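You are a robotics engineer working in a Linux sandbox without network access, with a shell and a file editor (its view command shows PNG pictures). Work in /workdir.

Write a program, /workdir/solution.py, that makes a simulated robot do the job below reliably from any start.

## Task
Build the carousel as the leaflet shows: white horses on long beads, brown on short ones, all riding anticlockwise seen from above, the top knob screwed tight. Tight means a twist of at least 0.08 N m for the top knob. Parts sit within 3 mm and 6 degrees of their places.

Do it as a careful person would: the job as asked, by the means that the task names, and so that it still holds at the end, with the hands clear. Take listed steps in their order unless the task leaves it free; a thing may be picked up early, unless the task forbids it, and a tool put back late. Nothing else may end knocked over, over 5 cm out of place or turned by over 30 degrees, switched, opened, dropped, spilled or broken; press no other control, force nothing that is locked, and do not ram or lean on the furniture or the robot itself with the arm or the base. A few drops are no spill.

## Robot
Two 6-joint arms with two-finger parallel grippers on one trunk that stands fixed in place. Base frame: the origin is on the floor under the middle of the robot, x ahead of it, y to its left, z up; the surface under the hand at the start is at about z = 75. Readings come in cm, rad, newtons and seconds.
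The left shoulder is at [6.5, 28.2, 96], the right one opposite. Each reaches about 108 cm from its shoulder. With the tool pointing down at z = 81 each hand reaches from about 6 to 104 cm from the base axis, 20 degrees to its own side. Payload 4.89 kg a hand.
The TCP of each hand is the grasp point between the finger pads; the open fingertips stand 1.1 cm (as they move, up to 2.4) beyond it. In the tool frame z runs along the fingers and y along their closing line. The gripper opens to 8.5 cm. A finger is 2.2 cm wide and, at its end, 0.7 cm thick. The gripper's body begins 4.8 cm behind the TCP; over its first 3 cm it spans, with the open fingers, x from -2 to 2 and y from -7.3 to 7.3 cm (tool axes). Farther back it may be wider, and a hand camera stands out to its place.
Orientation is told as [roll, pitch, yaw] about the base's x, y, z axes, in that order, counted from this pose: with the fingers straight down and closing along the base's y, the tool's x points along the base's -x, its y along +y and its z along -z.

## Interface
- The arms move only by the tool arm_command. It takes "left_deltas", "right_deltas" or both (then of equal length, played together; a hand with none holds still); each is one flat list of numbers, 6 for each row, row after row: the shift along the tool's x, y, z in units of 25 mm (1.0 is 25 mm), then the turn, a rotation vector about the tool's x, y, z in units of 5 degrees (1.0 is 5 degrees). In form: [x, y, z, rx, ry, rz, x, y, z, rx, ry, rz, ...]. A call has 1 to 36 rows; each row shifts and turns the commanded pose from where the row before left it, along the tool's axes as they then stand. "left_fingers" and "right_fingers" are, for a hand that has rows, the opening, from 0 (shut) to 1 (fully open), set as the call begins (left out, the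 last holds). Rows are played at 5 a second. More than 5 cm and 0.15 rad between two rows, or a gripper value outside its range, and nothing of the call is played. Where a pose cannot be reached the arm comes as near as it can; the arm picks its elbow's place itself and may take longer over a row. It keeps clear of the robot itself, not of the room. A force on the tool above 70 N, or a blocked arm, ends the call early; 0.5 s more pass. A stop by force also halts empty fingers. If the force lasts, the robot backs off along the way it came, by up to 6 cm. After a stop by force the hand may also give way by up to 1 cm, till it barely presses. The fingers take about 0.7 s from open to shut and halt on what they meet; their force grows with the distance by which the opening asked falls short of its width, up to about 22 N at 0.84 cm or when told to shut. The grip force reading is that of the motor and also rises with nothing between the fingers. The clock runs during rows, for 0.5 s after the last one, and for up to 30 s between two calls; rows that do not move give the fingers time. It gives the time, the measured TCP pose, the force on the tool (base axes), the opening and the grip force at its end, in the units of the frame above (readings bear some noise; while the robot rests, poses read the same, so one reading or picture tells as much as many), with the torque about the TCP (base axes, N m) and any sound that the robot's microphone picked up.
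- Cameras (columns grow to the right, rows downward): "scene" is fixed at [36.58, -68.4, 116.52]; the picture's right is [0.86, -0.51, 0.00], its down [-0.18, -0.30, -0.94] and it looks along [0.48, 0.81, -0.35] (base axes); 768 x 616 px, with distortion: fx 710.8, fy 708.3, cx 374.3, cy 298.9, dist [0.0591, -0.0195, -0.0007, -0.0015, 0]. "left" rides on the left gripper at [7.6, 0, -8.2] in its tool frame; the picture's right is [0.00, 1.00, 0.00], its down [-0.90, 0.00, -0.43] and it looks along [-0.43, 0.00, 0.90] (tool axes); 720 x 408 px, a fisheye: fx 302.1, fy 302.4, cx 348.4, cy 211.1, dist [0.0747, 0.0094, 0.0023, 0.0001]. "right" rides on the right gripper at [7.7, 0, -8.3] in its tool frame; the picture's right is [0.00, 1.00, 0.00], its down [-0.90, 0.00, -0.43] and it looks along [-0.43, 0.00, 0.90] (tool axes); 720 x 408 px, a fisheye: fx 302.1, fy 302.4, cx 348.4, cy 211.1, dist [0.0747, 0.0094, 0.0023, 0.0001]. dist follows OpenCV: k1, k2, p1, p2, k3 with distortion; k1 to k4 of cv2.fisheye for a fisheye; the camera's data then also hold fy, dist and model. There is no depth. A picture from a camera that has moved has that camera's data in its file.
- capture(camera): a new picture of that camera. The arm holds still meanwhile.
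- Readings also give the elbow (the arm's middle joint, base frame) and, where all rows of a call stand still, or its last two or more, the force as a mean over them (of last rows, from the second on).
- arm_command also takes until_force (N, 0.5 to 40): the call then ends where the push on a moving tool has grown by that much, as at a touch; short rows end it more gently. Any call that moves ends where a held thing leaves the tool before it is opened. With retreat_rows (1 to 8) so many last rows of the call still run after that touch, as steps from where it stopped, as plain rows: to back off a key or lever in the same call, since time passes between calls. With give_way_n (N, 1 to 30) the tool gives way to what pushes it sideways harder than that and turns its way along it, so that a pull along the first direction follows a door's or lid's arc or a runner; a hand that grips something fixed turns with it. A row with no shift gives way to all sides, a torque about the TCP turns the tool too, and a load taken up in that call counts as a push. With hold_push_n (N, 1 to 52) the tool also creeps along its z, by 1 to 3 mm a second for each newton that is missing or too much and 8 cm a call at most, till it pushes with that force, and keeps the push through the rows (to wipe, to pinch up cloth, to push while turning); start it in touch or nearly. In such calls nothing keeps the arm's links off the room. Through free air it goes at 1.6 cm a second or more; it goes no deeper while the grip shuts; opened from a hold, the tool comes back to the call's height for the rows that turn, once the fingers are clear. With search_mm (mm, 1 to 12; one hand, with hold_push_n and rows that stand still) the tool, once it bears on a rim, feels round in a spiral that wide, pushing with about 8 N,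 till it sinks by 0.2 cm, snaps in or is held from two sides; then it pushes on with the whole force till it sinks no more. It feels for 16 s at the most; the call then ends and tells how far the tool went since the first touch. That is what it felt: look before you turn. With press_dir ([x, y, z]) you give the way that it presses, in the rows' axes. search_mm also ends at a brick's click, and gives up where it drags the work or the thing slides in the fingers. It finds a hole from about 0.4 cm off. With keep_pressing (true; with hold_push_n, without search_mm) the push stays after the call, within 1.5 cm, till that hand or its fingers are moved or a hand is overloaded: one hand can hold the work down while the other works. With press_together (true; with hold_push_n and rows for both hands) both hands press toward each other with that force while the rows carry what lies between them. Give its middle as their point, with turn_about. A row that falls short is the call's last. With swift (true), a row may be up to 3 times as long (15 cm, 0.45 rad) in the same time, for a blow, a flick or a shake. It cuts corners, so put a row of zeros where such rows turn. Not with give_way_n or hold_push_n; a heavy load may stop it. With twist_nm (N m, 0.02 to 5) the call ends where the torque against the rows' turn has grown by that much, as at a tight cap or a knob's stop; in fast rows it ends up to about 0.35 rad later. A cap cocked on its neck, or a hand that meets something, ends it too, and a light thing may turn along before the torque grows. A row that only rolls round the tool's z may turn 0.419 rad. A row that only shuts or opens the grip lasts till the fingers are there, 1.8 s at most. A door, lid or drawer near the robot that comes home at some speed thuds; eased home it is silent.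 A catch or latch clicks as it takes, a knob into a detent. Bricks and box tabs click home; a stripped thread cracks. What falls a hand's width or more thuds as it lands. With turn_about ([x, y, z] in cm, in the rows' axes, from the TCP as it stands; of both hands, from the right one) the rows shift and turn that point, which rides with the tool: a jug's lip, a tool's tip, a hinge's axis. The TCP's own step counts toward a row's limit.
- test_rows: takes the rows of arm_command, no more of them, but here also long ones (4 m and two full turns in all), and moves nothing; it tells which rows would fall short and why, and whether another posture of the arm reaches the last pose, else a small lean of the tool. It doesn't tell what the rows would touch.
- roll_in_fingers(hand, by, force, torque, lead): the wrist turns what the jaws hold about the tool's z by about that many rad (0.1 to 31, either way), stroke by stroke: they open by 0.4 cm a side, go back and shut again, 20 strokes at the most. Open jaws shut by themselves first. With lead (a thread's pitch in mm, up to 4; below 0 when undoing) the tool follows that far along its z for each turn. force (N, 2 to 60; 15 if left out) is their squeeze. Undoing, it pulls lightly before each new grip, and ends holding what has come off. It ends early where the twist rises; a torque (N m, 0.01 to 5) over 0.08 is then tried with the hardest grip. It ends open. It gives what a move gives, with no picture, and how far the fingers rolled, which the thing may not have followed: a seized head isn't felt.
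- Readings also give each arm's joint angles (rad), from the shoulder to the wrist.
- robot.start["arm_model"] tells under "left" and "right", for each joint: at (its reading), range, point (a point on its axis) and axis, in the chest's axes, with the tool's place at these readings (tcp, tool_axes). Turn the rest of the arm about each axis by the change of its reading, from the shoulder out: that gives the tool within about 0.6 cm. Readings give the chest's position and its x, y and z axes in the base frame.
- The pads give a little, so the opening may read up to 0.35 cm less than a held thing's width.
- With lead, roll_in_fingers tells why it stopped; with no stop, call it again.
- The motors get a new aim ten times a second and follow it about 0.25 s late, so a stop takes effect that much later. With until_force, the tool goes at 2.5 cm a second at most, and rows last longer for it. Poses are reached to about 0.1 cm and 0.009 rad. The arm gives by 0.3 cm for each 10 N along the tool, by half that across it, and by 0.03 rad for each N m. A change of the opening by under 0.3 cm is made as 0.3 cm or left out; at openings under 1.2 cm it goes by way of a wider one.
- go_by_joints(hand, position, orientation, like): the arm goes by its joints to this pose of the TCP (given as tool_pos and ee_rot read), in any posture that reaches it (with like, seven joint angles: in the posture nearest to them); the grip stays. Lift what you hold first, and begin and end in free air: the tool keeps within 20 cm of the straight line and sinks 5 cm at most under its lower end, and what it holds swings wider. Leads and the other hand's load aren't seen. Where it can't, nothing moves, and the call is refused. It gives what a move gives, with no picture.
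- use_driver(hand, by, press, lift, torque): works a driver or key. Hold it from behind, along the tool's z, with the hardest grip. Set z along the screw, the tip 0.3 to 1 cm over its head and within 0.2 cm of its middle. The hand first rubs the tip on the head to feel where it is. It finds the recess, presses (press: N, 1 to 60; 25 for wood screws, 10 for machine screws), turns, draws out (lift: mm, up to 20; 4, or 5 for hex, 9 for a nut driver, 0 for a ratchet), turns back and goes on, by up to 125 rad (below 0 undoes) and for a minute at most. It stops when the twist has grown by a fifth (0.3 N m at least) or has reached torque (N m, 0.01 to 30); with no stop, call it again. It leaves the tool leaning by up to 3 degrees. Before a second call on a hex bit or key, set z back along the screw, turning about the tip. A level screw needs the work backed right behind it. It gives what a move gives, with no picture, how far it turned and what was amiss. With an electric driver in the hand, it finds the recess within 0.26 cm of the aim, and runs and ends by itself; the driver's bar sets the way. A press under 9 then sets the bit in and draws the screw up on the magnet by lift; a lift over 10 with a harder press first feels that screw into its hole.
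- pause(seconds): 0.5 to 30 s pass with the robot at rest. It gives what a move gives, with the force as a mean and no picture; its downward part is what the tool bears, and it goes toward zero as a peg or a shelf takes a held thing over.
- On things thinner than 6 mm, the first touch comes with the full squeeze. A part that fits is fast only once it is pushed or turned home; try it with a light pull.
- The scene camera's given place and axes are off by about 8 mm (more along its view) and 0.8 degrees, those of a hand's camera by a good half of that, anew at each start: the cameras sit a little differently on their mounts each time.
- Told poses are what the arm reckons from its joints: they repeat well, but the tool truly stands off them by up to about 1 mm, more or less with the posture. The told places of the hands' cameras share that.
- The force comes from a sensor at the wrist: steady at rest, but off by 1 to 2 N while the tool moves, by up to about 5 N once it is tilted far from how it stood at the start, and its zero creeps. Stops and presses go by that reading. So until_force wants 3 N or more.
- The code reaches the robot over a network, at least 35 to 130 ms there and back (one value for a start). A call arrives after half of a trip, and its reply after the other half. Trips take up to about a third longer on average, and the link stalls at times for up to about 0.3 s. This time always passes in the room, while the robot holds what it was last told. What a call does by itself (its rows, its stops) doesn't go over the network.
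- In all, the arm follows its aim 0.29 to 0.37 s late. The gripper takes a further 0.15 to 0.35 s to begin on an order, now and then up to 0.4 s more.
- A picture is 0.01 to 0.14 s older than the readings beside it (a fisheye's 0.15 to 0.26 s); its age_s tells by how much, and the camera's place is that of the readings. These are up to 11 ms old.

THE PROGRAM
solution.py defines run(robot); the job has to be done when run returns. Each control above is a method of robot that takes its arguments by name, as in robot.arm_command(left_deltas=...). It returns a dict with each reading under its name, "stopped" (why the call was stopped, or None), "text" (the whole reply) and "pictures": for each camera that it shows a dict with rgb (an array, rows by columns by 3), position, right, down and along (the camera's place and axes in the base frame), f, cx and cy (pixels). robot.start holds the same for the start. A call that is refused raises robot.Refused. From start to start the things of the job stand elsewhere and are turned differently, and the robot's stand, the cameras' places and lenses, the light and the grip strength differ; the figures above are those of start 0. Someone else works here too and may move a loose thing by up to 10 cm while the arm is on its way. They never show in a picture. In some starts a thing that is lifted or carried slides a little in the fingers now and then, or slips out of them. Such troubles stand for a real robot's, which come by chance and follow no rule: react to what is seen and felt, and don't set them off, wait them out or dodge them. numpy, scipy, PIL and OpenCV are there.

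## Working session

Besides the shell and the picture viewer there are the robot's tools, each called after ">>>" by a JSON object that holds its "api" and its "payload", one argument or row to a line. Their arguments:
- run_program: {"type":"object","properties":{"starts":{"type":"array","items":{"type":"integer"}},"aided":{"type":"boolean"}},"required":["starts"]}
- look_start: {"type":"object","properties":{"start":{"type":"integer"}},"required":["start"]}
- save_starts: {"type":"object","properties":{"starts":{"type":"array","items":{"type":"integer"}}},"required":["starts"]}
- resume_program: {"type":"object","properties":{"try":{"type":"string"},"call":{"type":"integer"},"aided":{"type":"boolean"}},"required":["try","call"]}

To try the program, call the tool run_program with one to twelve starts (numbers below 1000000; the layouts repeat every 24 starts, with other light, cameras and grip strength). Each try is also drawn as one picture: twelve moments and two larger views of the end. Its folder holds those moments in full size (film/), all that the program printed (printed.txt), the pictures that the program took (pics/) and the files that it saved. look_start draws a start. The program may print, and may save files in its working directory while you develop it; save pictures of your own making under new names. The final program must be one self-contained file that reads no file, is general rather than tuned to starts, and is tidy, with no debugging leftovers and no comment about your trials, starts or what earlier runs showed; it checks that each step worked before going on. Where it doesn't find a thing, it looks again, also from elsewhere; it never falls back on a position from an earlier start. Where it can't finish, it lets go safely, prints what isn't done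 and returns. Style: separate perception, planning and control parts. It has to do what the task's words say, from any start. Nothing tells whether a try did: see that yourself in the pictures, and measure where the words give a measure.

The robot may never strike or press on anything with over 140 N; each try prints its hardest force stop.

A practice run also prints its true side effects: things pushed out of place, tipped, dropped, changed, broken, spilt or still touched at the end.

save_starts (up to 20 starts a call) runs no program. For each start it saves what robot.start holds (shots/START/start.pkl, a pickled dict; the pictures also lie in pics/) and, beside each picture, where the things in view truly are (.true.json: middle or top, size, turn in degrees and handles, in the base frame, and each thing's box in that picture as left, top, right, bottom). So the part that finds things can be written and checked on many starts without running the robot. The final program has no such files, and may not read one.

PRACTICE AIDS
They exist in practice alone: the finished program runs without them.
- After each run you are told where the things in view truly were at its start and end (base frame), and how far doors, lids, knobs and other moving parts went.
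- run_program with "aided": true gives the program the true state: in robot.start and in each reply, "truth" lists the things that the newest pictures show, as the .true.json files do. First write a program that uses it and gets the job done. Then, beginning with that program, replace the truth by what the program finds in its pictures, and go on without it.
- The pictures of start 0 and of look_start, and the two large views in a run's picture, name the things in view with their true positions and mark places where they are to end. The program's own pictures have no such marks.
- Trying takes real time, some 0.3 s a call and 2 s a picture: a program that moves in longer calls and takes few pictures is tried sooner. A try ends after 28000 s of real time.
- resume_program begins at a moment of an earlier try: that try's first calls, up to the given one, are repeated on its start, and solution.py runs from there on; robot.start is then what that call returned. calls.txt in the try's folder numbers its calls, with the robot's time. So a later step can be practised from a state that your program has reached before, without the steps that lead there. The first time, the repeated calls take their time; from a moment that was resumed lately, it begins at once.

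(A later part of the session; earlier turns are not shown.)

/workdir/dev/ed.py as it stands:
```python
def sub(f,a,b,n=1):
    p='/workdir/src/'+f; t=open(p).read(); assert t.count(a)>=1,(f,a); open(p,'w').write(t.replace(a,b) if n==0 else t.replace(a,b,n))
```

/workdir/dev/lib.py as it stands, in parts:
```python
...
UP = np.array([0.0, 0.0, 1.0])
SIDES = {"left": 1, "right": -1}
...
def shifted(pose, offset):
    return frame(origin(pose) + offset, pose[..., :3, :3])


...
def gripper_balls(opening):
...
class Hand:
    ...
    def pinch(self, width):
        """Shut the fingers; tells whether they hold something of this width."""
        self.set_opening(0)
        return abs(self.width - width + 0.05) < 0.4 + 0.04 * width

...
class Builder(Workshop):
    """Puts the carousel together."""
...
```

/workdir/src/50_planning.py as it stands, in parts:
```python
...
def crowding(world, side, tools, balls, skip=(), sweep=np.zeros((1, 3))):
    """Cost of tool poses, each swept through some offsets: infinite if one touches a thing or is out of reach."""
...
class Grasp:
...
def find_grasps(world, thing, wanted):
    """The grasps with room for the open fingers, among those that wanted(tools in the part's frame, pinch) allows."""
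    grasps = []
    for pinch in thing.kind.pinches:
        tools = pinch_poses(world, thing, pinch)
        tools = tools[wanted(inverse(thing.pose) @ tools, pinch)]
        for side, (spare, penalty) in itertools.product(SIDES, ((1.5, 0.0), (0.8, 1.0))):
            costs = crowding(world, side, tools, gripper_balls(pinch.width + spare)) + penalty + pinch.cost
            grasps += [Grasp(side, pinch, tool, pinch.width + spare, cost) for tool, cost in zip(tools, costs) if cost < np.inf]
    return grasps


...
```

```bash
cd /workdir; cat src/40_find.py src/45_close.py; cat dev/aid2.py dev/fake2.py build.py
```

```text
# =============================================================================
# PERCEPTION: finding parts anywhere on the table
# =============================================================================

HULL_CELL = 0.3
HULL_HEIGHTS = np.array([0.25, 0.6, 0.95, 1.3, 1.8, 2.3, 2.8, 3.3, 3.9, 4.5, 5.1])
TABLE_AREA = (np.array([-27.0, -50.0]), np.array([21.0, 50.0]))
BASE_AREA = (np.array([-20.0, -28.0]), np.array([20.0, 28.0]))
ON_GROUND = np.array([0.3, 0.3, 0.02, 0.005, 0.005, 0.08])
PROPPED = np.array([0.35, 0.35, 0.25, 0.1, 0.1, 0.12])


class Hull:
    """A grid of cells over the ground, and how far the views agree that each has a colour."""

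    def __init__(self, world, views, area, ground):
        spans = [np.arange(low, high, HULL_CELL) for low, high in zip(*area)]
        self.ground = apply(world.board, np.stack(np.meshgrid(*spans, [0.0], indexing="ij"), -1)[:, :, 0])
        self.ground[..., 2] = ground(self.ground)
        self.world = world
        cells = self.ground + HULL_HEIGHTS[:, None, None, None] * UP
        self.views, self.lookups = views, [view.lookup(cells) for view in views]
        self.witnesses = np.sum([seen for _, seen in self.lookups], 0, np.float32) + 0.6

    def candidates(self, kind, count):
        """For the places where the part's shape fills its colour best: a score and the likeliest poses."""
        full = (sum(view.shade(kind.colour).ravel()[index] * seen for view, (index, seen) in zip(self.views, self.lookups))
                / self.witnesses) ** 2
        span = np.arange(-int(kind.radius / HULL_CELL) - 3, int(kind.radius / HULL_CELL) + 4) * HULL_CELL
        cells = np.stack(np.meshgrid(HULL_HEIGHTS, span, span, indexing="ij"), -1)[..., [1, 2, 0]]
        poses, scores = kind.resting(np.radians(15)), []
        for pose in poses:
            local = apply(inverse(pose), cells)
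            depth = np.min([solid.distance(local) for solid in kind.solids if solid.colour == kind.colour], 0)
            inside, shell = depth < 0.03, (depth > 0.4) & (depth < 0.9)
            kernel = (inside / inside.sum() - shell / shell.sum()).astype(np.float32)
            scores.append(sum(cv2.filter2D(layer, -1, k, borderType=cv2.BORDER_CONSTANT) for layer, k in zip(full, kernel) if k.any()))
        scores = np.array(scores)
        best, found = scores.max(0), []
        for thing in self.world.things:
            if thing.kind in (LEAFLET, DECK, CANOPY):
                best[thing.distance(self.ground + 0.3 * UP) < 0] = 0
        for _ in range(count):
            i, j = np.unravel_index(best.argmax(), best.shape)
            if best[i, j] < 0.04:
                break
            near = np.s_[max(0, i - 4):i + 5, max(0, j - 4):j + 5]
            local = scores[:, near[0], near[1]].reshape(len(poses), -1)
            options = shifted(poses, self.ground[near].reshape(-1, 3)[local.argmax(1)])[np.argsort(-local.max(1))]
            likely = options[:(local.max(1) > 0.7 * best[i, j]).sum()]
            standing = options[options[:, 2, 2] > 0.9][:1]
            found.append((best[i, j], np.concatenate([standing, likely]) if kind.radius < 2.5 else likely))
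            best[np.linalg.norm(self.ground - self.ground[i, j], axis=2) < max(1.5, 0.6 * kind.radius)] = 0
        return found


def unlike(kind, poses, most):
    """The first few poses that differ clearly from one another."""
    kept = []
    for pose in poses:
        if len(kept) < most and all(kind.turn_between(pose, other) > (0.2 if kind is DECK else 0.6) for other in kept):
            kept.append(pose)
    return kept


def best_views(views, thing, count=5):
    """The nearest views that have a thing in their clear part."""
    showing = [view for view in views if view.lookup(thing.middle[None])[1][0]]
    return sorted(showing, key=lambda view: np.linalg.norm(view.eye - thing.middle))[:count]


def levelled(world, thing):
    """The resting pose next to a thing's pose, or None if it is propped up."""
    poses = thing.kind.resting(np.pi / 2)
    down = poses[np.argmax(poses[:, 2, :3] @ thing.pose[2, :3])]
    rotation = thing.pose[:3, :3]
    top = down[2, :3] if thing.upright or not thing.kind.round else unit(thing.pose[2, :3] * (1, 1, 0))
    middle = thing.middle * (1, 1, 0) + UP * (world.ground(thing.middle[None])[0] + apply(down, [thing.kind.middle])[0, 2])
    if angle_between(rotation @ top, UP) > 0.04 + 0.2 / thing.kind.radius or abs(middle[2] - thing.middle[2]) > 0.35:
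        return None
    rotation = swing_between(rotation @ top, UP) @ rotation
    return frame(middle - rotation @ thing.kind.middle, rotation)


def measure_loose(world, thing, views):
    """Fit a part that stands, lies or leans near its pose."""
    views = best_views(views, thing)
    result = fit(thing, views, world.things, frame(thing.middle), PROPPED)
    level = levelled(world, Thing(thing.kind, result.pose))
    if level is not None:
        result = fit(Thing(thing.kind, level), views, [t for t in world.things if t is not thing], frame(thing.middle), ON_GROUND)
    return result


def is_taken(world, thing):
    """Whether other things already fill a good share of this one's place."""
    cells = np.stack(np.meshgrid(*np.linspace(thing.kind.low, thing.kind.high, 9).T), -1).reshape(-1, 3)
    cells = apply(thing.pose, cells[thing.kind.distance(cells) < 0.05])
    return (np.min([other.distance(cells) for other in world.things], 0) < -0.1).mean() > 0.12


def best_fit(fits, good):
    """The best of some fits, which are only worked out until a good one turns up."""
    best = None
    for result in fits:
        best = result if best is None or result.support > best.support + 0.02 else best
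        if best.support > good:
            break
    return best


def find_parts(world, views):
    """Replace what the world knows of the loose parts by what the views show."""
    world.things = [thing for thing in world.things if not thing.loose]
    hull = Hull(world, views, TABLE_AREA, world.ground)
    for kind in LOOSE_KINDS:
        lacking, doubtful = kind.count - len(world.of(kind, loose=False)), []
        for score, poses in hull.candidates(kind, kind.count + 6) if lacking else ():
            things = [Thing(kind, pose) for pose in unlike(kind, poses, 6 if kind is DECK else 4)]
            if len(world.of(kind)) < lacking and not is_taken(world, things[0]):
                result = best_fit((measure_loose(world, thing, views) for thing in things), good=0.7)
                thing, trust = Thing(kind, result.pose), result.support * min(1.0, result.seen / 100)
                log("   cand", kind.name, round(float(score), 2), round(float(result.support), 2), result.seen, thing.middle, round(float(thing.pose[2, 2]), 2))  # DEV
                if trust > 0.62 and not is_taken(world, thing):
                    world.things.append(thing)
                elif trust > 0.38:
                    doubtful.append((trust + score, thing))
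        for _, thing in sorted(doubtful, key=lambda entry: -entry[0]):
            if len(world.of(kind)) < lacking and not is_taken(world, thing):
                world.things.append(thing)


def find_board(views):
    """A world that holds the base and the board's fixtures, or None if the base isn't seen."""
    guess = World(frame((85.0, 0.0, BOARD_TOP)))
    for _, poses in Hull(guess, views, BASE_AREA, lambda points: BOARD_TOP).candidates(BASE, 2):
        base = Thing(BASE, poses[0])
        result = fit(base, best_views(views, base, 8), [], base.pose, np.array([0.4, 0.4, 0, 0, 0, 0]))
        if result.support > 0.35:
            return World(result.pose)
    return None


def find_leaflet(world, views):
    """Move the world's leaflet to where the views show it."""
    leaflet = world.of(LEAFLET, loose=False)[0]
    views = sorted(views, key=lambda view: np.linalg.norm(view.eye - origin(leaflet.pose)))[:4]
    guesses = [leaflet.pose @ frame((0, y, 0)) for y in (0, -4, 4, -8, 8, -12, 12)]
    result = best_fit((fit(Thing(SHEET, pose), views, [], pose, np.array([1.2, 1.5, 0, 0, 0, 0.04])) for pose in guesses), good=0.85)
    log("leaflet", result, origin(result.pose), np.degrees(bearing(axis(result.pose, 0))))  # DEV
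    if result.support > 0.35:
        leaflet.pose = result.pose
# =============================================================================
# PERCEPTION: close looks with the working hand's camera
# =============================================================================

TRUSTED = 0.33


def examine(world, thing, view):
    """A loose part's pose from close by, or None if it isn't where it was."""
    others = [other for other in world.things if other is not thing]
    poses = [thing.pose]
    if thing.kind is SHORT_BEAD:
        foot = thing.middle * (1, 1, 0) + UP * world.ground(thing.middle[None])[0]
        poses = unlike(thing.kind, [thing.pose, *shifted(thing.kind.resting(np.pi / 4), foot)], 5)
    spread = ON_GROUND * (1, 1, 1, 1, 1, max(1.0, 5 / thing.kind.radius) if not thing.upright else 1)
    result = best_fit((fit(Thing(thing.kind, pose), [view], others, frame(thing.middle), spread) for pose in poses), good=0.7)
    log("   examine", thing.kind.name, result, Thing(thing.kind, result.pose).middle - thing.middle)  # DEV
    return result.pose if result.support > TRUSTED + 0.07 else None


def strayed(world, view, near):
    """The loose parts round a point that are in plain view but no longer at their places."""
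    gone = []
    for thing in world.things:
        if thing.loose and 0.1 < np.linalg.norm(thing.middle - near) < 18 + thing.kind.radius:
            result = fit(thing, [view], world.things, frame(thing.middle), ON_GROUND)
            log("   near", thing.kind.name, result) if result.support < 0.45 else None  # DEV
            if result.seen > 25 and result.support < 0.22:
                gone.append(thing)
    return gone


def measure_held(view, kind, pinch, in_hand):
    """A held part's pose in the tool's frame, or None if it isn't in the fingers."""
    thing = Thing(kind, view.tool @ in_hand)
    pivot = frame(apply(thing.pose, [pinch.centre])[0], view.tool[:3, :3])
    turn = np.clip(0.008 * kind.radius, 0.012, 0.035)
    steady = np.array([0.15, 0.08 if kind.round else 0.2, 0.15, turn, turn, turn])
    result = fit(thing, [view], [], pivot, steady)
    log("   held", kind.name, result, origin(inverse(thing.pose) @ result.pose), np.degrees(rotation_vector((inverse(thing.pose) @ result.pose)[:3, :3])))  # DEV
    if result.support < 0.62:
        slid = [Thing(kind, shifted(turned(thing.pose, origin(pivot), about(axis(pivot, 1), swing)), -drop * UP))
                for drop in (0.2, 0.9) for swing in (0, -0.2, 0.2, -0.4, 0.4)]
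        other = best_fit((fit(trial, [view], [], pivot, np.array([0.3, 0.1, 0.3, 0.04, 0.1, 0.04])) for trial in slid), good=0.75)
        log("   slid?", other, origin(inverse(thing.pose) @ other.pose), np.degrees(rotation_vector((inverse(thing.pose) @ other.pose)[:3, :3])))  # DEV
        result = other if other.support > result.support + 0.12 else result
    if result.support < 0.5 and not kind.round:
        swung = [Thing(kind, turned(thing.pose, origin(pivot), about(way, swing)))
                 for swing in (0.25, -0.25, 0.5, -0.5, 0.8, -0.8) for way in (UP, axis(pivot, 0), axis(pivot, 2))]
        other = best_fit((fit(trial, [view], [], pivot, np.array([0.25, 0.2, 0.25, 0.1, 0.1, 0.1])) for trial in swung), good=0.65)
        log("   swung?", other, origin(inverse(thing.pose) @ other.pose), np.degrees(rotation_vector((inverse(thing.pose) @ other.pose)[:3, :3])))  # DEV
        result = other if other.support > result.support + 0.12 else result
    return inverse(view.tool) @ result.pose if result.support > TRUSTED - 0.08 else None


def measure_spindle(world, view):
    """The top of the spindle, or None. The world's carousel follows what is seen."""
    top = world.centre + SPINDLE_TOP * UP
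    guide = (world.of(CANOPY, loose=False) or [world.base])[0]
    result = fit(guide, [view], world.things, frame(top), np.array([0.2, 0.2, 0.03, 0.005, 0.005, 0]))
    log("   spindle", result, apply(result.pose @ inverse(guide.pose), [top])[0])  # DEV
    if result.support < TRUSTED:
        return None
    seen = apply(result.pose @ inverse(guide.pose), [top])[0]
    world.move_carousel(seen - top)
    return seen


def measure_deck(world, view, doubt=0.05):
    """The deck's pose, or None. The world's carousel follows what is seen."""
    deck = world.deck
    result = fit(deck, [view], world.things, deck.pose, np.array([0.2, 0.2, 0.04, 0.006, 0.006, doubt]))
    log("   deck", result, origin(result.pose), np.degrees(bearing(axis(inverse(deck.pose) @ result.pose, 0))))  # DEV
    if result.support < TRUSTED:
        return None
    world.move_carousel(origin(result.pose) - origin(deck.pose), bearing(axis(inverse(deck.pose) @ result.pose, 0)))
    return result.pose


def measure_pole(world, view, socket):
    """The top of a pole, which has some play in its socket, or None."""
    pole = Thing(POLE, world.seat(POLE, socket))
    others = [thing for thing in world.things if thing is not world.stacks[socket][0]]
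    result = fit(pole, [view], others, frame(origin(pole.pose) + 0.7 * UP), np.array([0.04, 0.04, 0.02, 0.025, 0.025, 0]))
    log("   pole", result, apply(result.pose, [POLE.height * UP])[0], "lean", result.pose[:2, 2] * 10)  # DEV
    return apply(result.pose, [POLE.height * UP])[0] if result.support > TRUSTED - 0.08 else None


def measure_entry(world, view, kind, socket):
    """The point where a part is to meet the spindle, its socket or its pole, or None."""
    if socket is None:
        return measure_spindle(world, view)
    deck = measure_deck(world, view)
    if kind is POLE:
        return None if deck is None else apply(deck @ SOCKETS[socket], [SOCKET_TOP * UP])[0]
    return measure_pole(world, view, socket)


def measure_seated(world, view, thing):
    """The fit of a part that should be home."""
    turn = 0.1 if thing.kind.period else 0.0
    result = fit(thing, [view], world.things, frame(thing.middle), np.array([0.15, 0.15, 0.12, 0.02, 0.02, turn]))
    log("   seated", thing.kind.name, result, origin(result.pose) - origin(thing.pose), np.degrees(rotation_vector(result.pose[:3, :3] @ thing.pose[:3, :3].T)))  # DEV
    return result


def find_deck_again(world, views):
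    """Bring the world's carousel to the place and the turn that the views show."""
    deck = world.deck
    views, spread = best_views(views, deck), np.array([0.2, 0.2, 0.02, 0.003, 0.003, 0.08])
    trials = [Thing(DECK, turned(deck.pose, world.centre, about(UP, turn))) for turn in (0, 0.25, -0.25, 0.5, -0.5, 0.75)]
    others = [thing for thing in world.things if thing not in world.carousel]
    fits = [fit(trial, views, others, deck.pose, spread) for trial in trials]
    result = max(fits, key=lambda entry: entry.support + 0.03 * (entry is fits[0]))
    log("   deck again", [str(f) for f in fits], np.degrees(bearing(axis(inverse(deck.pose) @ result.pose, 0))))  # DEV
    if result.support > TRUSTED:
        world.move_carousel(origin(result.pose) - origin(deck.pose), wrap(bearing(axis(inverse(deck.pose) @ result.pose, 0)), np.pi / 2))
import builtins, pickle, time, os, traceback
np.set_printoptions(precision=2,suppress=True,linewidth=200)
DEV={'looks':0,'calls':0}
KINDS={k.name:k for k in LOOSE_KINDS+[BASE,HOLDER,STOP,PEG,RAILS,LEAFLET]}
def log(*a):
    with open('log.txt','a') as f: builtins.print(*a,file=f)
def angles(tool):
    y=tool[:3,1]; az=bearing(np.cross(y,UP))+np.pi; a=np.array([np.cos(az),np.sin(az),0])
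    if tool[:3,0]@a*np.abs(tool[2,2])<0: az+=np.pi; a=-a
    return int(round(np.degrees(wrap(az)))),int(round(np.degrees(np.arctan2(tool[:3,2]@a,-tool[2,2]))))
def show(h,poses,options):
    L=h.reading; x=[l for l in L['text'].split('\n') if not l.startswith(('left','right','clock','chest','truth','stopped')) and l.strip()]
    log('      .%d'%DEV['calls'],h.side[0],'t',L['clock'],'n',len(poses)-1,h.read('tool_pos'),'e',origin(h.pose)-origin(poses[-1]),'F',h.read('force'),h.read('torque')[2],'w',h.width,','.join(k[:9] for k in options),(L['stopped'] or '')[:70],' | '.join(x)[:200])
def state(b):
    w=b.world
    S=dict(calls=DEV['calls'],mounts={s:h.mount for s,h in b.hands.items()},aims={s:h.aim for s,h in b.hands.items()})
    if w:
        S.update(board=w.board,things=[(t.kind.name,t.pose,t.loose) for t in w.things],carousel=[w.things.index(t) for t in w.carousel],stacks=[[w.things.index(t) for t in s] for s in w.stacks],
            loads={s:(w.things.index(h.load.thing),vars(h.load.pinch),h.load.in_hand,h.load.width) for s,h in b.hands.items() if h.load and h.load.thing in w.things})
    return S
def world_from(S):
    w=World(S['board']); w.things=[Thing(KINDS[n],p,l) for n,p,l in S['things']]; w.base=w.things[0]
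    w.carousel=[w.things[i] for i in S['carousel']]; w.stacks=[[w.things[i] for i in s] for s in S['stacks']]
    return w
def keep(h,picture):
    d=dict(picture); d['rgb']=cv2.imencode('.png',np.asarray(d['rgb']))[1]; T=DEV.get('truth') or []
    if isinstance(T,dict): T=T['things']
    d.update(side=h.side,tool=h.pose,width=h.width,state=state(DEV['b']),truth=T)
    os.makedirs('looks',exist_ok=True); pickle.dump(d,open('looks/%03d.pkl'%DEV['looks'],'wb'))
    tip=apply(h.pose,[(0,0,1.5)])[0]
    near=sorted(T,key=lambda t:np.linalg.norm(np.array(t['centre'])-tip))[:3] if h.mount is not None and tip[2]<100 else []
    log('   LOOK',DEV['looks'],'call',DEV['calls'],'cpu %.0f'%time.process_time(),'; '.join('%s %s y%d t%d z%.1f'%(t['name'].split()[-1],t['centre'],t['yaw'],t['tilt'],t['foot_top_z'][0]) for t in near)); DEV['looks']+=1
def note_world(b):
    w=b.world
    log('WORLD call',DEV['calls'],w.centre,'; '.join('%s %s%s'%(t.kind.name,t.middle.round(1),'' if t.upright else ' lying') for t in w.things if t.loose))
    pickle.dump(state(b),open('state_%04d.pkl'%DEV['calls'],'wb'))
def attach(b,robot):
    DEV['b']=b
    class Counting:
        start=robot.start
        def __getattr__(s,name):
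            def call(**k):
                r=getattr(robot,name)(**k); DEV['calls']+=1
                if name=='capture': DEV['truth']=r.get('truth')
                return r
            return call
    for h in b.hands.values(): h.robot=Counting()
_run=run
def run(robot):
    try: _run(robot)
    except Exception: log(traceback.format_exc()); print('CRASH')
"""logic dry run: kinematics only, perception stubbed"""
import sys,pickle,os,time; sys.path[:0]=['/workdir/dev','/workdir']
import numpy as np, p1, lib as S
exec(open('/workdir/dev/aid2.py').read(),S.__dict__)
class Fake:
    class Refused(Exception): pass
    def __init__(s,i):
        s.start=pickle.load(open(f'/workdir/shots/{i}/start.pkl','rb')); s.r=dict(s.start); s.r['text']=''; s.r['stopped']=None; s.want=0; s.turn=0; s.r['clock']=0; s.pics=0
        s.P={h:S.Hand(s,h).pose for h in S.SIDES}
    def arm_command(s,**k):
        for h in S.SIDES:
            for r in np.reshape(k.get(h+'_deltas',[]),(-1,6)):
                assert np.linalg.norm(r[:3])*2.5<=5 and np.radians(np.linalg.norm(r[3:])*5)<=.15,r
                s.P[h]=s.P[h]@S.frame(r[:3]*2.5,S.rotation_of(np.radians(r[3:]*5))); s.r['clock']=round(s.r['clock']+.2,1)
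                if S.joints_for(h,s.P[h])[1]<-.01: print('OUT OF REACH',h,s.P[h][:3,3],S.joints_for(h,s.P[h])[0])
                if 'hold_push_n' in k: s.turn+=np.radians(np.linalg.norm(r[3:])*5)
            s.r[h+'_tool_pos']=list(s.P[h][:3,3]); s.r[h+'_ee_rot']=list(S.Rotation.from_matrix(s.P[h][:3,:3]@S.TOOL_DOWN).as_euler('xyz'))
            if h+'_fingers' in k: s.r[h+'_grip_width']=k[h+'_fingers']*8.5 or s.want; s.r['clock']+=1
            s.r[h+'_torque']=[0,0,.17*(s.turn>38 and s.r[h+'_grip_width']<3)]
        s.r['clock']+=.6
        return dict(s.r)
    def pause(s,**k): s.r['clock']+=.6; return dict(s.r)
    def capture(s,camera): s.pics+=1; return dict(pictures=s.start['pictures'])
pinch=S.Hand.pinch
def p2(h,w): F.want=w; return pinch(h,w)
S.Hand.pinch=p2; S.keep=lambda *a:None
S.find_mount=lambda v:np.eye(4); S.find_board=lambda v:p1.sim(N); S.find_leaflet=S.find_parts=S.find_deck_again=lambda *a:None
S.examine=lambda w,t,v:t.pose; S.strayed=lambda *a:[]; S.measure_held=lambda v,k,p,i:i
S.measure_spindle=lambda w,v:w.centre+S.SPINDLE_TOP*S.UP; S.measure_deck=lambda w,v,doubt=0:w.deck.pose
S.measure_pole=lambda w,v,s:S.origin(w.socket(s))+13.6*S.UP; S.measure_seated=lambda w,v,t:S.Fit(t.pose,.8,100)
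for N in map(int,sys.argv[1].split(',')):
    os.makedirs(f'/tmp/dry{N}',exist_ok=True); os.chdir(f'/tmp/dry{N}'); os.system('rm -f log.txt'); F=Fake(N); t=time.time(); S.DEV['calls']=0
    S.run(F); L=open('log.txt').read()
    print(N,'clock %.0f calls %d pics %d cpu %.0f'%(F.r['clock'],S.DEV['calls'],F.pics,time.time()-t),{k:L.count(k) for k in('FETCH','DRAG','ASIDE')},[l for l in L.split('\n') if l.startswith('TROUBLE')],L[L.find('Traceback'):] if 'Traceback' in L else '',flush=True)
import glob,sys
files=sorted(glob.glob('/workdir/src/[0-9]*.py'))
def text(upto='99',extra=()):
    return ('\n\n\n'.join(open(f).read().strip('\n') for f in [f for f in files if f.split('/')[-1][:2]<=upto]+list(extra))+'\n')
def final():
    import re
    t='\n'.join(l for l in text().split('\n') if not l.endswith('# DEV'))
    t=t.replace(', np.sqrt(np.diag(doubt)) * spread)',')')
    return re.sub(r'\n{4,}','\n\n\n',t)
if __name__=='__main__':
    upto=sys.argv[1] if len(sys.argv)>1 else '99'
    open('/workdir/solution.py','w').write(final() if upto=='final' else text(upto,sys.argv[2:]))
    open('/workdir/dev/lib.py','w').write(text())
```

```bash
cd /workdir/dev; cat p1.py; echo ------; cat p5.py; echo -----; cat p6.py; echo ----; cat ../tr.py; cat lk.py; cat h1.py
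```

```text
from data import *
def sim(s):
    w=true_world(truth(s)); H=w.of(WHITE_HORSE)
    pics=pickle.load(open(f'/workdir/shots/{s}/start.pkl','rb'))['pictures']
    sc=[]
    for t in H:
        p=pics['scene']; L=(apply(t.pose,[(1.7,0,3.2),(-1.6,0,2.8),(1,0,2.5)])-p['position'])@np.array([p['right'],p['down'],p['along']]).T
        u=(L[:,:2]/L[:,2:]*p['f']+(p['cx'],p['cy'])).astype(int); u=np.clip(u,0,(767,615)); sc.append(np.median(p['rgb'][u[:,1],u[:,0],2]))
    for i in np.argsort(sc)[:2]: H[i].kind=BROWN_HORSE
    for t in w.things:
        if t.loose and t.kind in(LONG_BEAD,SHORT_BEAD) and not t.upright:
            t.pose=turned(t.pose,t.middle,about(UP,np.pi/2)); t.pose=shifted(t.pose,UP*(w.ground(t.middle[None])[0]+.9-t.middle[2]))
    w.of(LEAFLET,False)[0].pose=frame((w.centre[0]+15.8,0,75.9))
    return w
def move(w,plan,seats,rise,prices=0.):
    g=plan.grasp; th=plan.thing; th.pose=plan.pose; ih=inverse(g.tool)@th.pose
    a=PARK[g.side]; r1=find_route(w,g.side,a,shifted(g.tool,g.way),gripper_balls(g.opening))
    D=find_drops(w,g.side,th,ih,g.pinch.width,seats,rise,prices)
    if not D: return 'NODROP 99'
    d,c=best_drop(g.side,g.tool,D)
    balls=np.vstack([gripper_balls(g.pinch.width),load_balls(th.kind,ih)]); hov=shifted(d.tool,UP*rise)
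    if np.ndim(prices)==0:
        so=[p for p in standoffs(hov,th.kind) if clearances(w,g.side,p[None],balls,[th]).min()>.15]
    else: so=[hov]
    r2=find_route(w,g.side,shifted(g.tool,UP*2.6),so[0],balls,[th]) if so else None
    th.pose=d.part
    r3=find_route(w,g.side,shifted(d.tool,d.way),a,gripper_balls(d.opening))
    return ('' if so else 'NOSTANDOFF ')+''.join('NOROUTE%d '%i for i,r in enumerate((r1,r2,r3)) if r is None)+'%s%s>%s %.1f %.1f'%(g.side[0],angles(g.tool),angles(d.tool),g.cost,g.cost+c)
PARK={s:frame((52,40*g,108),tool_rotation(-0.5*g,0.5)) for s,g in SIDES.items()}
def put(w,kind,socket,out):
    for k in range(9):
        plan=plan_mating(w,kind,socket)
        if plan and not plan.turn: break
        if plan:
            left=plan.turn
            while abs(left)>.05:
                r=plan_drag(w,left)
                if r is None: out.append('NODRAG'); return False
                out.append('drag%s %d'%(r.grasp.side[0]+str(r.follow),np.degrees(r.angle))); w.move_carousel(turn=r.angle); left-=r.angle
            continue
        plan=min(filter(None,[plan_staging(w,t) for t in w.of(kind)]),key=lambda p:p.cost,default=None) if kind not in(POLE,DECK,CANOPY) and k<4 else None; tag='STAGE'
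        if plan is None:
            for n in neighbours(w,w.of(kind)):
                plan=plan_staging(w,n); tag='CLEAR'
                if plan: break
        if plan is None: out.append('FAIL '+kind.name+str([t.middle for t in w.of(kind)])); return False
        out.append(f'{tag} {plan.thing.kind.name} '+move(w,plan,*spare_places(w,plan.thing)))
    else: out.append('LOOP '+kind.name); return False
    out.append(kind.name[:2]+kind.name.split()[-1][0]+' '+move(w,plan,*seats_for(w,kind,socket))); w.mount(plan.thing,socket); return True
def build(s):
    w=sim(s); out=[]; t0=time.time()
    def clear():
        for i in range(6):
            plan=plan_clearing(w)
            if not plan: break
            t=plan.thing; out.append(f'EARLY {t.kind.name} {t.middle[:2]} w{plan.grasp.pinch.width:.1f} '+move(w,plan,*spare_places(w,t)))
    clear(); ok=put(w,DECK,None,out); clear(); ok=ok and put(w,COLUMN,None,out)
    for level in range(3):
        for i in range(4):
            if not ok: break
            k=min((k for k in range(4) if len(w.stacks[k])==level),key=lambda k:abs(turn_to_front(w,k,np.pi)))
            ok=put(w,STACKS[k][level],k,out)
    ok=ok and put(w,CANOPY,None,out) and put(w,KNOB,None,out)
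    st=plan_strokes(w,96.7)
    print('==',s,'OK' if ok else 'BAD','%.0fs'%(time.time()-t0),st[0],np.degrees(st[1:]),' | '.join(o for o in out if len(sys.argv)>2 or any(c.isupper() for c in o) or (o[0]!='d' or o[1]=='e') and float(o.split()[-1])>5.5),'drags',sum(o.startswith('drag') for o in out),flush=True)
if __name__=='__main__':
  for s in map(int,sys.argv[1].split(',')): build(s)
------
from p1 import *
for s in map(int,sys.argv[1].split(',')):
    w=sim(s)
    for i in range(6):
        plan=plan_clearing(w)
        if not plan: break
        t=plan.thing; g=plan.grasp; L=inverse(plan.pose)@g.tool
        print(s,t.kind.name,t.middle.round(1),'yaw %d'%np.degrees(bearing(axis(t.pose,0))),'up' if t.upright else 'LYING',g.side,angles(g.tool),'plain' if g.pinch in t.kind.pinches else 'SEARCH','w %.1f open %.1f cost %.1f'%(g.pinch.width,g.opening,g.cost),'line',axis(L,1).round(2),'along',axis(L,2).round(2),'centre',np.round(g.pinch.centre,1),'roll %d'%np.degrees(np.arcsin(g.tool[2,1])),flush=True)
        move(w,plan,*spare_places(w,t))
-----
from p1 import *
w=sim(20); print(w.centre)
for t in w.things:
    if t.loose and t.middle[0]>88: print(t.kind.name,t.middle,t.pose[:3,2])
t=max(w.of(SHORT_BEAD),key=lambda t:t.middle[0]); p=t.kind.pinches[0]
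T=pinch_poses(w,t,p)
for side in SIDES:
    sl=np.minimum(joints_for(side,T)[1],joints_for(side,shifted(T,3.6*UP))[1]); R=clearances(w,side,T,gripper_balls(p.width+.8))
    for T1,s1,r in zip(T,sl,R): print(side[0],angles(T1),int(tilt_in(inverse(t.pose)@T1)),'slack %.2f room %.2f'%(s1,r.min()),(['ground']+[x.kind.name for x in w.things])[r.argmin()],joints_for(side,T1)[0]) if s1>-.31 else 0
----
import json,sys,pickle
def truth(i):
    out=[]
    for c in ['scene','right','left']:
        for t in json.load(open(f'/workdir/shots/{i}/pics/000_{c}.true.json'))['things']:
            if not any(o['name']==t['name'] and o['centre']==t['centre'] for o in out): out.append(t)
    return sorted(out,key=lambda t:t['name'])
if __name__=='__main__':
  for i in range(24):
    d=pickle.load(open(f'/workdir/shots/{i}/start.pkl','rb'))
    T=truth(i)
    print('==',i,len(T),d['left_tool_pos'],d['right_tool_pos'],d['chest position'],d['pictures']['scene']['position'])
    s=''
    for t in T:
        n=t['name'].split()
        n=n[1][:4] if n[1]!='bead' else n[0][0]+'b'
        s+=f" {n}({t['centre'][0]},{t['centre'][1]},{t['centre'][2]}"+(f",y{t['yaw']:.0f}" if n in('hors','cano') or t['tilt'] else '')+(f",T{t['tilt']}" if t['tilt'] else '')+')'
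        ex=set(t)-{'name','centre','size','yaw','tilt','foot_top_z','box'}
        if ex: s+=str({k:t[k] for k in ex})
    print(s)
"""helpers to replay looks"""
import sys,os,pickle,time,glob; sys.path[:0]=['/workdir/dev','/workdir']
import lib
from lib import *
exec(open('/workdir/dev/aid2.py').read().split('_run=run')[0])
lib.log=print
src=open('/workdir/dev/data.py').read(); exec(src[src.index('def overlay'):])
def look(run,n):
    d=pickle.load(open(f'/workdir/runs/{run}/looks/{n:03d}.pkl','rb')); d['rgb']=cv2.imdecode(d['rgb'],1)
    m=d['state']['mounts'][d['side']]
    v=View(d,d['tool'],d['width'],np.eye(4) if m is None else m); v.truth=d['truth']; v.S=d['state']; v.side=d['side']
    w=world_from(v.S) if 'board' in v.S else None
    v.load=None
    if w and v.side in v.S['loads']:
        i,p,ih,wd=v.S['loads'][v.side]; v.load=Load(w.things[i],Pinch(**p),ih,wd)
    return v,w
def full(v): return np.ascontiguousarray(v.rgb[:,:,::-1])
if __name__=='__main__':
    sheet([label(full(look(a.split(':')[0],int(a.split(':')[1]))[0]),a) for a in sys.argv[1:]],2)
"""errors of mounted parts against the true deck, look by look"""
import pickle,glob,sys,numpy as np
def report(T):
    D=[t for t in T if 'deck' in t['name']]
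    if not D or D[0]['centre'][2]<79 or D[0]['centre'][2]>80.5: return None
    c=np.array(D[0]['centre'][:2]); y=D[0]['yaw']-45; out=[]
    for k in range(4):
        a=np.radians(y+90*k); s=c+5.2*np.array([np.cos(a),np.sin(a)]); o=''
        for t in T:
            p=np.array(t['centre'][:2])
            if np.linalg.norm(p-s)<1 and t['centre'][2]<86:
                if 'pole' in t['name']: o+=' P%.0f/t%d'%(10*np.linalg.norm(p-s),t.get('tilt',0))
                if 'horse' in t['name']:
                    h=np.radians(t['yaw']); o+=' H%+d/%.0f/t%d'%(round((t['yaw']-y-90*k-90+180)%360-180),10*np.linalg.norm(p-.14*np.array([np.cos(h),np.sin(h)])-s),t.get('tilt',0))
        out.append('%-20s'%o)
    return 'deck %5d |'%D[0]['yaw']+'|'.join(out)
if __name__=='__main__':
  for f in sorted(glob.glob(sys.argv[1]+'/looks/*.pkl')):
    d=pickle.load(open(f,'rb')); r=report(d['truth'])
    if r: print(f[-7:-4],d['state']['calls'],r)
```

```bash
cd /workdir/dev; python - <<'E'
from ed import sub
sub('50_planning.py','''        for side, (spare, penalty) in itertools.product(SIDES, ((1.5, 0.0), (0.8, 1.0))):
            costs = crowding(world, side, tools, gripper_balls(pinch.width + spare)) + penalty + pinch.cost
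            grasps += [Grasp(side, pinch, tool, pinch.width + spare, cost) for tool, cost in zip(tools, costs) if cost < np.inf]
''','''        makes = [(1.5, 0.0, 0.0), (0.8, 0.0, 1.0)] + [(1.0, 0.22, 1.8)] * (not thing.upright)
        for side, (spare, higher, penalty) in itertools.product(SIDES, makes):
            poses, opening = shifted(tools, higher * UP), pinch.width + spare
            costs = crowding(world, side, poses, gripper_balls(opening)) + penalty + pinch.cost
            grasps += [Grasp(side, pinch, tool, opening, cost) for tool, cost in zip(poses, costs) if cost < np.inf]
''')
E
cd ..; python build.py 99 dev/aid2.py; cd dev; OMP_NUM_THREADS=1 python p5.py 20; OMP_NUM_THREADS=1 python p6.py | head -40
```

```text
20 white horse [96.5  6.5 77.8] yaw 77 up left (-55, 35) SEARCH w 2.3 open 3.5 cost 1.8 line [-0.73  0.65  0.2 ] along [-0.5  -0.32 -0.8 ] centre [ 2.3 -0.   4.3] roll 11
20 brown horse [98.2 17.1 75.7] yaw -102 LYING left (173, -22) SEARCH w 5.1 open 6.5 cost 3.7 line [-1.   -0.01  0.09] along [-0.03 -0.93 -0.37] centre [-0.4  0.5  1.7] roll 0
20 short bead [96.8 -5.6 75.9] yaw 174 LYING right (-6, 45) plain w 1.8 open 2.8 cost 2.9 line [0. 1. 0.] along [ 0.71  0.   -0.71] centre [0.  0.  0.9] roll 0
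[85.   4.5 75.9]
deck [89.4 34.  77.6] [0. 0. 1.]
white horse [96.5  6.5 77.8] [0. 0. 1.]
brown horse [98.2 17.1 75.7] [-0.98  0.21  0.  ]
short bead [96.8 -5.6 75.9] [-0.99  0.1   0.  ]
l (-6, -45) -135 slack -0.30 room -9.00 ground [ 0.31  1.52  0.    0.74  1.42 -2.99]
l (-6, -38) -128 slack -0.30 room -9.00 ground [ 0.32  1.51  0.    0.85  1.44 -2.97]
l (-6, -30) -119 slack -0.30 room -9.00 ground [ 0.32  1.5   0.    0.98  1.46 -2.95]
l (-6, -15) -104 slack -0.30 room -9.00 ground [ 0.34  1.49  0.    1.24  1.51 -2.92]
l (-6, 0) -89 slack -0.30 room -9.00 ground [ 0.35  1.51  0.    1.51  1.57 -2.89]
l (-6, 15) -74 slack -0.30 room -9.00 ground [ 0.37  1.54  0.    1.79  1.64 -2.89]
l (-6, 30) -59 slack 0.08 room -0.06 ground [ 0.39  1.41  0.38  2.3   1.71 -2.89]
l (-6, 38) -51 slack 0.11 room -0.09 ground [ 0.4   1.36  0.58  2.58  1.75 -2.91]
l (-6, 45) -44 slack 0.10 room -1.40 pole [ 0.41  1.36  0.67  2.78  1.78 -2.92]
l (-6, 50) -39 slack 0.08 room -2.48 pole [ 0.41  1.37  0.7   2.92  1.81 -2.94]
l (-6, 55) -34 slack 0.06 room -3.30 brown horse [ 0.42  1.4   0.71  3.04  1.83 -2.96]
l (-6, 60) -29 slack 0.04 room -4.23 brown horse [ 0.42  1.43  0.7   3.16  1.84 -2.98]
l (174, -45) 44 slack 0.37 room -1.40 pole [0.41 1.36 0.67 2.78 1.78 0.22]
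l (174, -38) 51 slack 0.28 room -0.09 ground [0.4  1.36 0.58 2.58 1.75 0.23]
l (174, -30) 59 slack 0.08 room -0.06 ground [0.39 1.41 0.38 2.3  1.71 0.25]
l (174, -15) 74 slack -0.30 room -9.00 ground [0.37 1.54 0.   1.79 1.64 0.26]
l (174, 0) 89 slack -0.30 room -9.00 ground [0.35 1.51 0.   1.51 1.57 0.25]
l (174, 15) 105 slack -0.30 room -9.00 ground [0.34 1.49 0.   1.24 1.51 0.22]
l (174, 30) 119 slack -0.30 room -9.00 ground [0.32 1.5  0.   0.98 1.46 0.19]
l (174, 38) 128 slack -0.30 room -9.00 ground [0.32 1.51 0.   0.85 1.44 0.17]
l (174, 45) 135 slack -0.30 room -9.00 ground [0.31 1.52 0.   0.74 1.42 0.15]
l (174, 50) 140 slack -0.30 room -9.00 ground [0.31 1.53 0.   0.67 1.41 0.13]
l (174, 55) 145 slack -0.30 room -9.00 ground [0.31 1.54 0.   0.59 1.4  0.12]
l (174, 60) 149 slack -0.30 room -9.00 ground [0.31 1.55 0.   0.51 1.4  0.1 ]
r (-6, -45) -135 slack -0.30 room -9.00 ground [ 0.19  1.52  0.    0.75  1.36 -2.93]
r (-6, -38) -128 slack -0.30 room -9.00 ground [ 0.2   1.5   0.    0.86  1.39 -2.9 ]
r (-6, -30) -119 slack -0.30 room -9.00 ground [ 0.2   1.49  0.    0.99  1.42 -2.87]
r (-6, -15) -104 slack -0.30 room -9.00 ground [ 0.22  1.49  0.    1.24  1.49 -2.82]
r (-6, 0) -89 slack -0.30 room -9.00 ground [ 0.24  1.5   0.    1.5   1.57 -2.79]
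r (-6, 15) -74 slack -0.13 room -9.00 ground [ 0.27  1.43  0.22  1.9   1.67 -2.78]
r (-6, 30) -59 slack 0.23 room -0.06 ground [ 0.3   1.24  0.75  2.47  1.77 -2.79]
r (-6, 38) -51 slack 0.22 room -0.09 ground [ 0.31  1.23  0.86  2.7   1.82 -2.8 ]
r (-6, 45) -44 slack 0.19 room -0.10 ground [ 0.33  1.24  0.91  2.89  1.87 -2.83]
r (-6, 50) -39 slack 0.17 room -0.09 ground [ 0.33  1.26  0.93  3.02  1.9  -2.85]
r (-6, 55) -34 slack 0.15 room -1.19 brown horse [ 0.34  1.29  0.94  3.14  1.93 -2.87]
```

```bash
cd /workdir/dev; (OMP_NUM_THREADS=1 python fake2.py 20,0,1,2,3,4,5,6,7,8,9,10 > /tmp/dryA.txt 2>&1 &) ; OMP_NUM_THREADS=1 timeout 570 python fake2.py 22,11,12,13,14,15,16,17,18,19,21,23 > /tmp/dryB.txt 2>&1; cat /tmp/dryA.txt /tmp/dryB.txt
```

```text
The carousel is built and its knob is tight.
20 clock 1243 calls 622 pics 78 cpu 31 {'FETCH': 20, 'DRAG': 7, 'ASIDE': 4} [] 
The carousel is built and its knob is tight.
0 clock 1181 calls 592 pics 74 cpu 17 {'FETCH': 19, 'DRAG': 6, 'ASIDE': 3} [] 
The carousel is built and its knob is tight.
1 clock 1177 calls 602 pics 73 cpu 18 {'FETCH': 18, 'DRAG': 8, 'ASIDE': 2} [] 
The carousel is built and its knob is tight.
2 clock 1231 calls 615 pics 72 cpu 16 {'FETCH': 18, 'DRAG': 7, 'ASIDE': 2} [] 
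The carousel is built and its knob is tight.
3 clock 1109 calls 551 pics 66 cpu 17 {'FETCH': 16, 'DRAG': 7, 'ASIDE': 0} [] 
The carousel is built and its knob is tight.
4 clock 1112 calls 565 pics 69 cpu 23 {'FETCH': 17, 'DRAG': 7, 'ASIDE': 1} [] 
The carousel is built and its knob is tight.
5 clock 1196 calls 611 pics 72 cpu 19 {'FETCH': 18, 'DRAG': 7, 'ASIDE': 2} [] 
The carousel is built and its knob is tight.
6 clock 1119 calls 559 pics 68 cpu 16 {'FETCH': 17, 'DRAG': 6, 'ASIDE': 1} [] 
The carousel is built and its knob is tight.
7 clock 1185 calls 599 pics 75 cpu 23 {'FETCH': 19, 'DRAG': 7, 'ASIDE': 3} [] 
The carousel is built and its knob is tight.
8 clock 1132 calls 593 pics 72 cpu 17 {'FETCH': 18, 'DRAG': 7, 'ASIDE': 2} [] 
The carousel is built and its knob is tight.
22 clock 1243 calls 631 pics 75 cpu 23 {'FETCH': 19, 'DRAG': 7, 'ASIDE': 3} [] 
The carousel is built and its knob is tight.
11 clock 1185 calls 607 pics 74 cpu 15 {'FETCH': 19, 'DRAG': 6, 'ASIDE': 3} [] 
The carousel is built and its knob is tight.
12 clock 1020 calls 533 pics 66 cpu 16 {'FETCH': 16, 'DRAG': 7, 'ASIDE': 0} [] 
The carousel is built and its knob is tight.
13 clock 1237 calls 615 pics 74 cpu 17 {'FETCH': 19, 'DRAG': 6, 'ASIDE': 3} [] 
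The carousel is built and its knob is tight.
14 clock 1164 calls 592 pics 71 cpu 11 {'FETCH': 18, 'DRAG': 6, 'ASIDE': 2} [] 
The carousel is built and its knob is tight.
15 clock 1077 calls 554 pics 68 cpu 16 {'FETCH': 17, 'DRAG': 6, 'ASIDE': 1} [] 
The carousel is built and its knob is tight.
16 clock 1131 calls 572 pics 71 cpu 19 {'FETCH': 18, 'DRAG': 6, 'ASIDE': 2} [] 
The carousel is built and its knob is tight.
17 clock 1200 calls 612 pics 78 cpu 20 {'FETCH': 20, 'DRAG': 7, 'ASIDE': 4} [] 
The carousel is built and its knob is tight.
18 clock 1154 calls 605 pics 77 cpu 18 {'FETCH': 20, 'DRAG': 6, 'ASIDE': 4} [] 
The carousel is built and its knob is tight.
19 clock 1163 calls 606 pics 78 cpu 19 {'FETCH': 20, 'DRAG': 7, 'ASIDE': 4} [] 
The carousel is built and its knob is tight.
21 clock 1209 calls 613 pics 72 cpu 18 {'FETCH': 18, 'DRAG': 7, 'ASIDE': 2} [] 
The carousel is built and its knob is tight.
23 clock 1234 calls 629 pics 78 cpu 21 {'FETCH': 20, 'DRAG': 7, 'ASIDE': 4} [] 
```

```bash
sleep 20; tail -4 /tmp/dryA.txt; for i in 0 1 2 4 5 7 8 9 10 11 13 14 16 17 18 19 20 21 22 23; do echo "== $i"; grep -B1 "^ASIDE" /tmp/dry$i/log.txt >/dev/null; awk '/^FETCH/{f=$0} /^ASIDE/{print substr(f,7,110)}' /tmp/dry$i/log.txt; done
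```

```text
The carousel is built and its knob is tight.
9 clock 1177 calls 597 pics 75 cpu 17 {'FETCH': 19, 'DRAG': 7, 'ASIDE': 3} [] 
The carousel is built and its knob is tight.
10 clock 1196 calls 601 pics 75 cpu 21 {'FETCH': 19, 'DRAG': 7, 'ASIDE': 3} [] 
== 0
long bead [98.8 11.5 76.5] left (-180, -30) w 1.8 open 3.3 cost 0.7 [-1.16  0.    4.35]
white horse [71.8 -3.9 78.7] right (-96, 15) w 1.5 open 3.0 cost 0.3 [0.06 0.58 4.46]
brown horse [67.7 15.1 78.7] left (-140, 0) w 1.5 open 3.0 cost 0.1 [0.  0.  4.5]
== 1
brown horse [91.8 11.5 78.7] left (-19, 45) w 5.1 open 6.6 cost 2.2 [-3.01  1.04  3.18]
brown horse [ 86.1 -15.2  78.7] right (-151, 0) w 1.5 open 3.0 cost 0.2 [0.  0.  4.5]
== 2
white horse [101.3 -12.8  77.8] right (-146, -51) w 2.2 open 3.5 cost 1.4 [-1.84 -0.65  4.05]
brown horse [101.3   5.8  77.8] left (132, -40) w 2.2 open 3.5 cost 1.7 [-1.34  0.82  4.21]
== 4
brown horse [ 96.8 -10.1  77.8] left (166, -39) w 2.2 open 3.5 cost 1.6 [-1.36  0.74  4.23]
== 5
white horse [101.6  12.   77.8] left (-177, -27) w 2.1 open 3.5 cost 1.8 [-1.75  2.7   3.15]
brown horse [77.9 -5.7 78.7] right (-97, 0) w 1.5 open 3.0 cost 0.2 [0.  0.  4.5]
== 7
white horse [98.5  7.  75.7] left (168, -29) w 5.2 open 6.5 cost 3.9 [-1.09  0.23  4.36]
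long bead [ 96.2 -12.8  76.5] right (-180, -30) w 1.8 open 3.3 cost 0.6 [-1.16  0.    4.35]
short bead [ 97.1 -17.2  75.9] right (-174, -38) w 1.8 open 3.3 cost 0.9 [-1.46 -0.15  4.25]
== 8
white horse [103.5  -5.5  77.8] right (51, 48) w 2.2 open 3.5 cost 2.0 [0.  0.  4.5]
brown horse [ 98.5 -17.6  78.7] right (-145, -38) w 1.5 open 3.0 cost 0.4 [-1.2  -0.84  4.25]
== 9
white horse [97.1 -4.2 77.8] right (-150, -30) w 1.5 open 3.0 cost 0.7 [-1.01 -0.58  4.35]
short bead [ 98.9 -12.9  75.7] right (-180, -30) w 1.8 open 3.3 cost 1.0 [-1.16  0.    4.35]
knob [ 64.4 -36.5  77.3] right (175, 45) w 2.8 open 4.3 cost 0.7 [ 1.72 -0.15  4.16]
== 10
white horse [92.2 10.3 78.7] left (-179, -20) w 1.6 open 3.0 cost 1.3 [-0.79 -0.03  4.43]
brown horse [ 88.9 -22.3  78.7] right (-175, 0) w 1.5 open 3.0 cost 0.4 [0.  0.  4.5]
white horse [ 77.  -18.8  78.7] right (128, 0) w 1.5 open 3.0 cost 0.2 [0.  0.  4.5]
== 11
brown horse [ 95.6 -21.6  78.7] right (-156, -15) w 1.5 open 3.0 cost 0.4 [-0.54 -0.24  4.46]
brown horse [100.6   2.9  78.2] left (-71, 55) w 1.5 open 3.0 cost 2.0 [-0.68  1.96  3.99]
white horse [73.8 21.5 78.7] left (112, 0) w 1.5 open 3.0 cost 0.1 [0.  0.  4.5]
== 13
white horse [103.3  -5.7  77.8] right (-5, 42) w 2.4 open 3.5 cost 1.8 [-1.6  -0.63  4.16]
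short bead [101.    7.8  75.7] left (170, -32) w 1.9 open 3.0 cost 3.5 [-1.21  0.31  4.32]
brown horse [91.2 -7.6 78.7] right (-135, -15) w 1.5 open 3.0 cost 0.3 [-0.42 -0.42  4.46]
== 14
long bead [101.8  -2.5  75.9] right (-172, -38) w 1.8 open 3.3 cost 1.3 [-1.45 -0.2   4.25]
white horse [77.  -1.4 78.7] right (-125, 0) w 1.5 open 3.0 cost 0.1 [0.  0.  4.5]
== 16
white horse [98.5 13.1 77.8] left (-45, 34) w 2.3 open 3.5 cost 1.6 [-0.64  1.21  4.29]
brown horse [67.  -6.2 78.7] right (165, 0) w 1.5 open 3.0 cost 0.1 [0.  0.  4.5]
== 17
white horse [ 94.8 -15.6  78.2] right (-177, -15) w 1.5 open 3.0 cost 0.4 [-0.59 -0.03  4.46]
brown horse [98.1 -1.3 77.8] left (146, -40) w 2.2 open 3.5 cost 2.0 [-1.43  0.65  4.22]
brown horse [73.1 -7.7 78.7] right (151, 0) w 1.5 open 3.0 cost 0.2 [0.  0.  4.5]
white horse [93.7  9.6 78.7] left (145, -38) w 1.5 open 3.0 cost 0.3 [-1.2   0.84  4.25]
== 18
long bead [104.1  -2.7  76.5] right (35, 46) w 1.9 open 3.0 cost 2.4 [-1.48 -0.97  4.14]
white horse [72.2 22.1 78.7] left (165, 0) w 1.5 open 3.0 cost 0.1 [0.  0.  4.5]
brown horse [76.2  5.6 78.7] left (-114, 0) w 1.5 open 3.0 cost 0.1 [0.  0.  4.5]
brown horse [93.7 -5.7 78.7] right (-170, -30) w 1.5 open 3.0 cost 0.3 [-1.15 -0.2   4.35]
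== 19
short bead [ 96.4 -17.5  75.7] right (-180, -30) w 1.8 open 3.3 cost 0.8 [-1.16  0.    4.35]
brown horse [ 90.  -19.2  78.7] right (-90, 0) w 1.5 open 3.0 cost 0.5 [0.  0.  4.5]
white horse [ 72.3 -10.6  78.7] right (178, 0) w 1.5 open 3.0 cost 0.1 [0.  0.  4.5]
brown horse [95.8  8.1 78.2] left (21, 38) w 1.5 open 3.0 cost 0.6 [-1.37 -0.53  4.25]
== 20
white horse [96.5  6.5 77.8] left (29, 21) w 2.2 open 3.5 cost 1.4 [-1.01  0.18  4.38]
brown horse [98.2 17.1 75.7] left (8, 35) w 1.9 open 3.0 cost 2.9 [-1.3  -0.33  4.3 ]
short bead [96.8 -5.6 75.9] right (-6, 45) w 1.8 open 2.8 cost 2.9 [-1.71  0.18  4.16]
brown horse [69.3 -1.4 78.7] right (-117, 0) w 1.5 open 3.0 cost 0.1 [0.  0.  4.5]
== 21
brown horse [103.1   3.3  77.8] left (153, -40) w 2.2 open 3.5 cost 1.8 [-1.21  1.    4.22]
white horse [ 94.1 -17.9  78.7] right (-175, -15) w 1.5 open 3.0 cost 0.7 [-0.59 -0.05  4.46]
== 22
white horse [101.2  -4.4  77.8] right (-119, -47) w 2.2 open 3.5 cost 1.8 [-1.43 -1.21  4.09]
white horse [103.4 -14.7  75.7] right (42, 48) w 1.9 open 3.0 cost 3.7 [-1.41 -1.16  4.11]
white horse [70.   -6.5  76.65] left (-54, 50) w 5.1 open 6.6 cost 0.9 [-1.12  1.54  4.08]
== 23
brown horse [ 97.4 -16.1  77.8] right (44, 24) w 2.2 open 3.5 cost 1.3 [-1.06 -0.2   4.37]
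long bead [94.9 -2.1 77.4] right (-144, -30) w 1.8 open 3.3 cost 0.7 [0.  0.  4.5]
brown horse [ 90.  -14.2  78.7] right (90, 15) w 1.5 open 3.0 cost 0.6 [ 0.   -0.59  4.46]
white horse [97.  11.5 77.8] left (-61, 60) w 1.5 open 3.0 cost 1.2 [-1.09  1.97  3.9 ]
```

```bash
cd /workdir; cat > dev/early.py <<'E'
_steps=Builder.steps
Builder.steps=lambda s:[("finding the parts", s.survey),("clearing",s.clear_the_way)]
E
python build.py 99 dev/aid2.py dev/early.py
```

```text
(no output)
```

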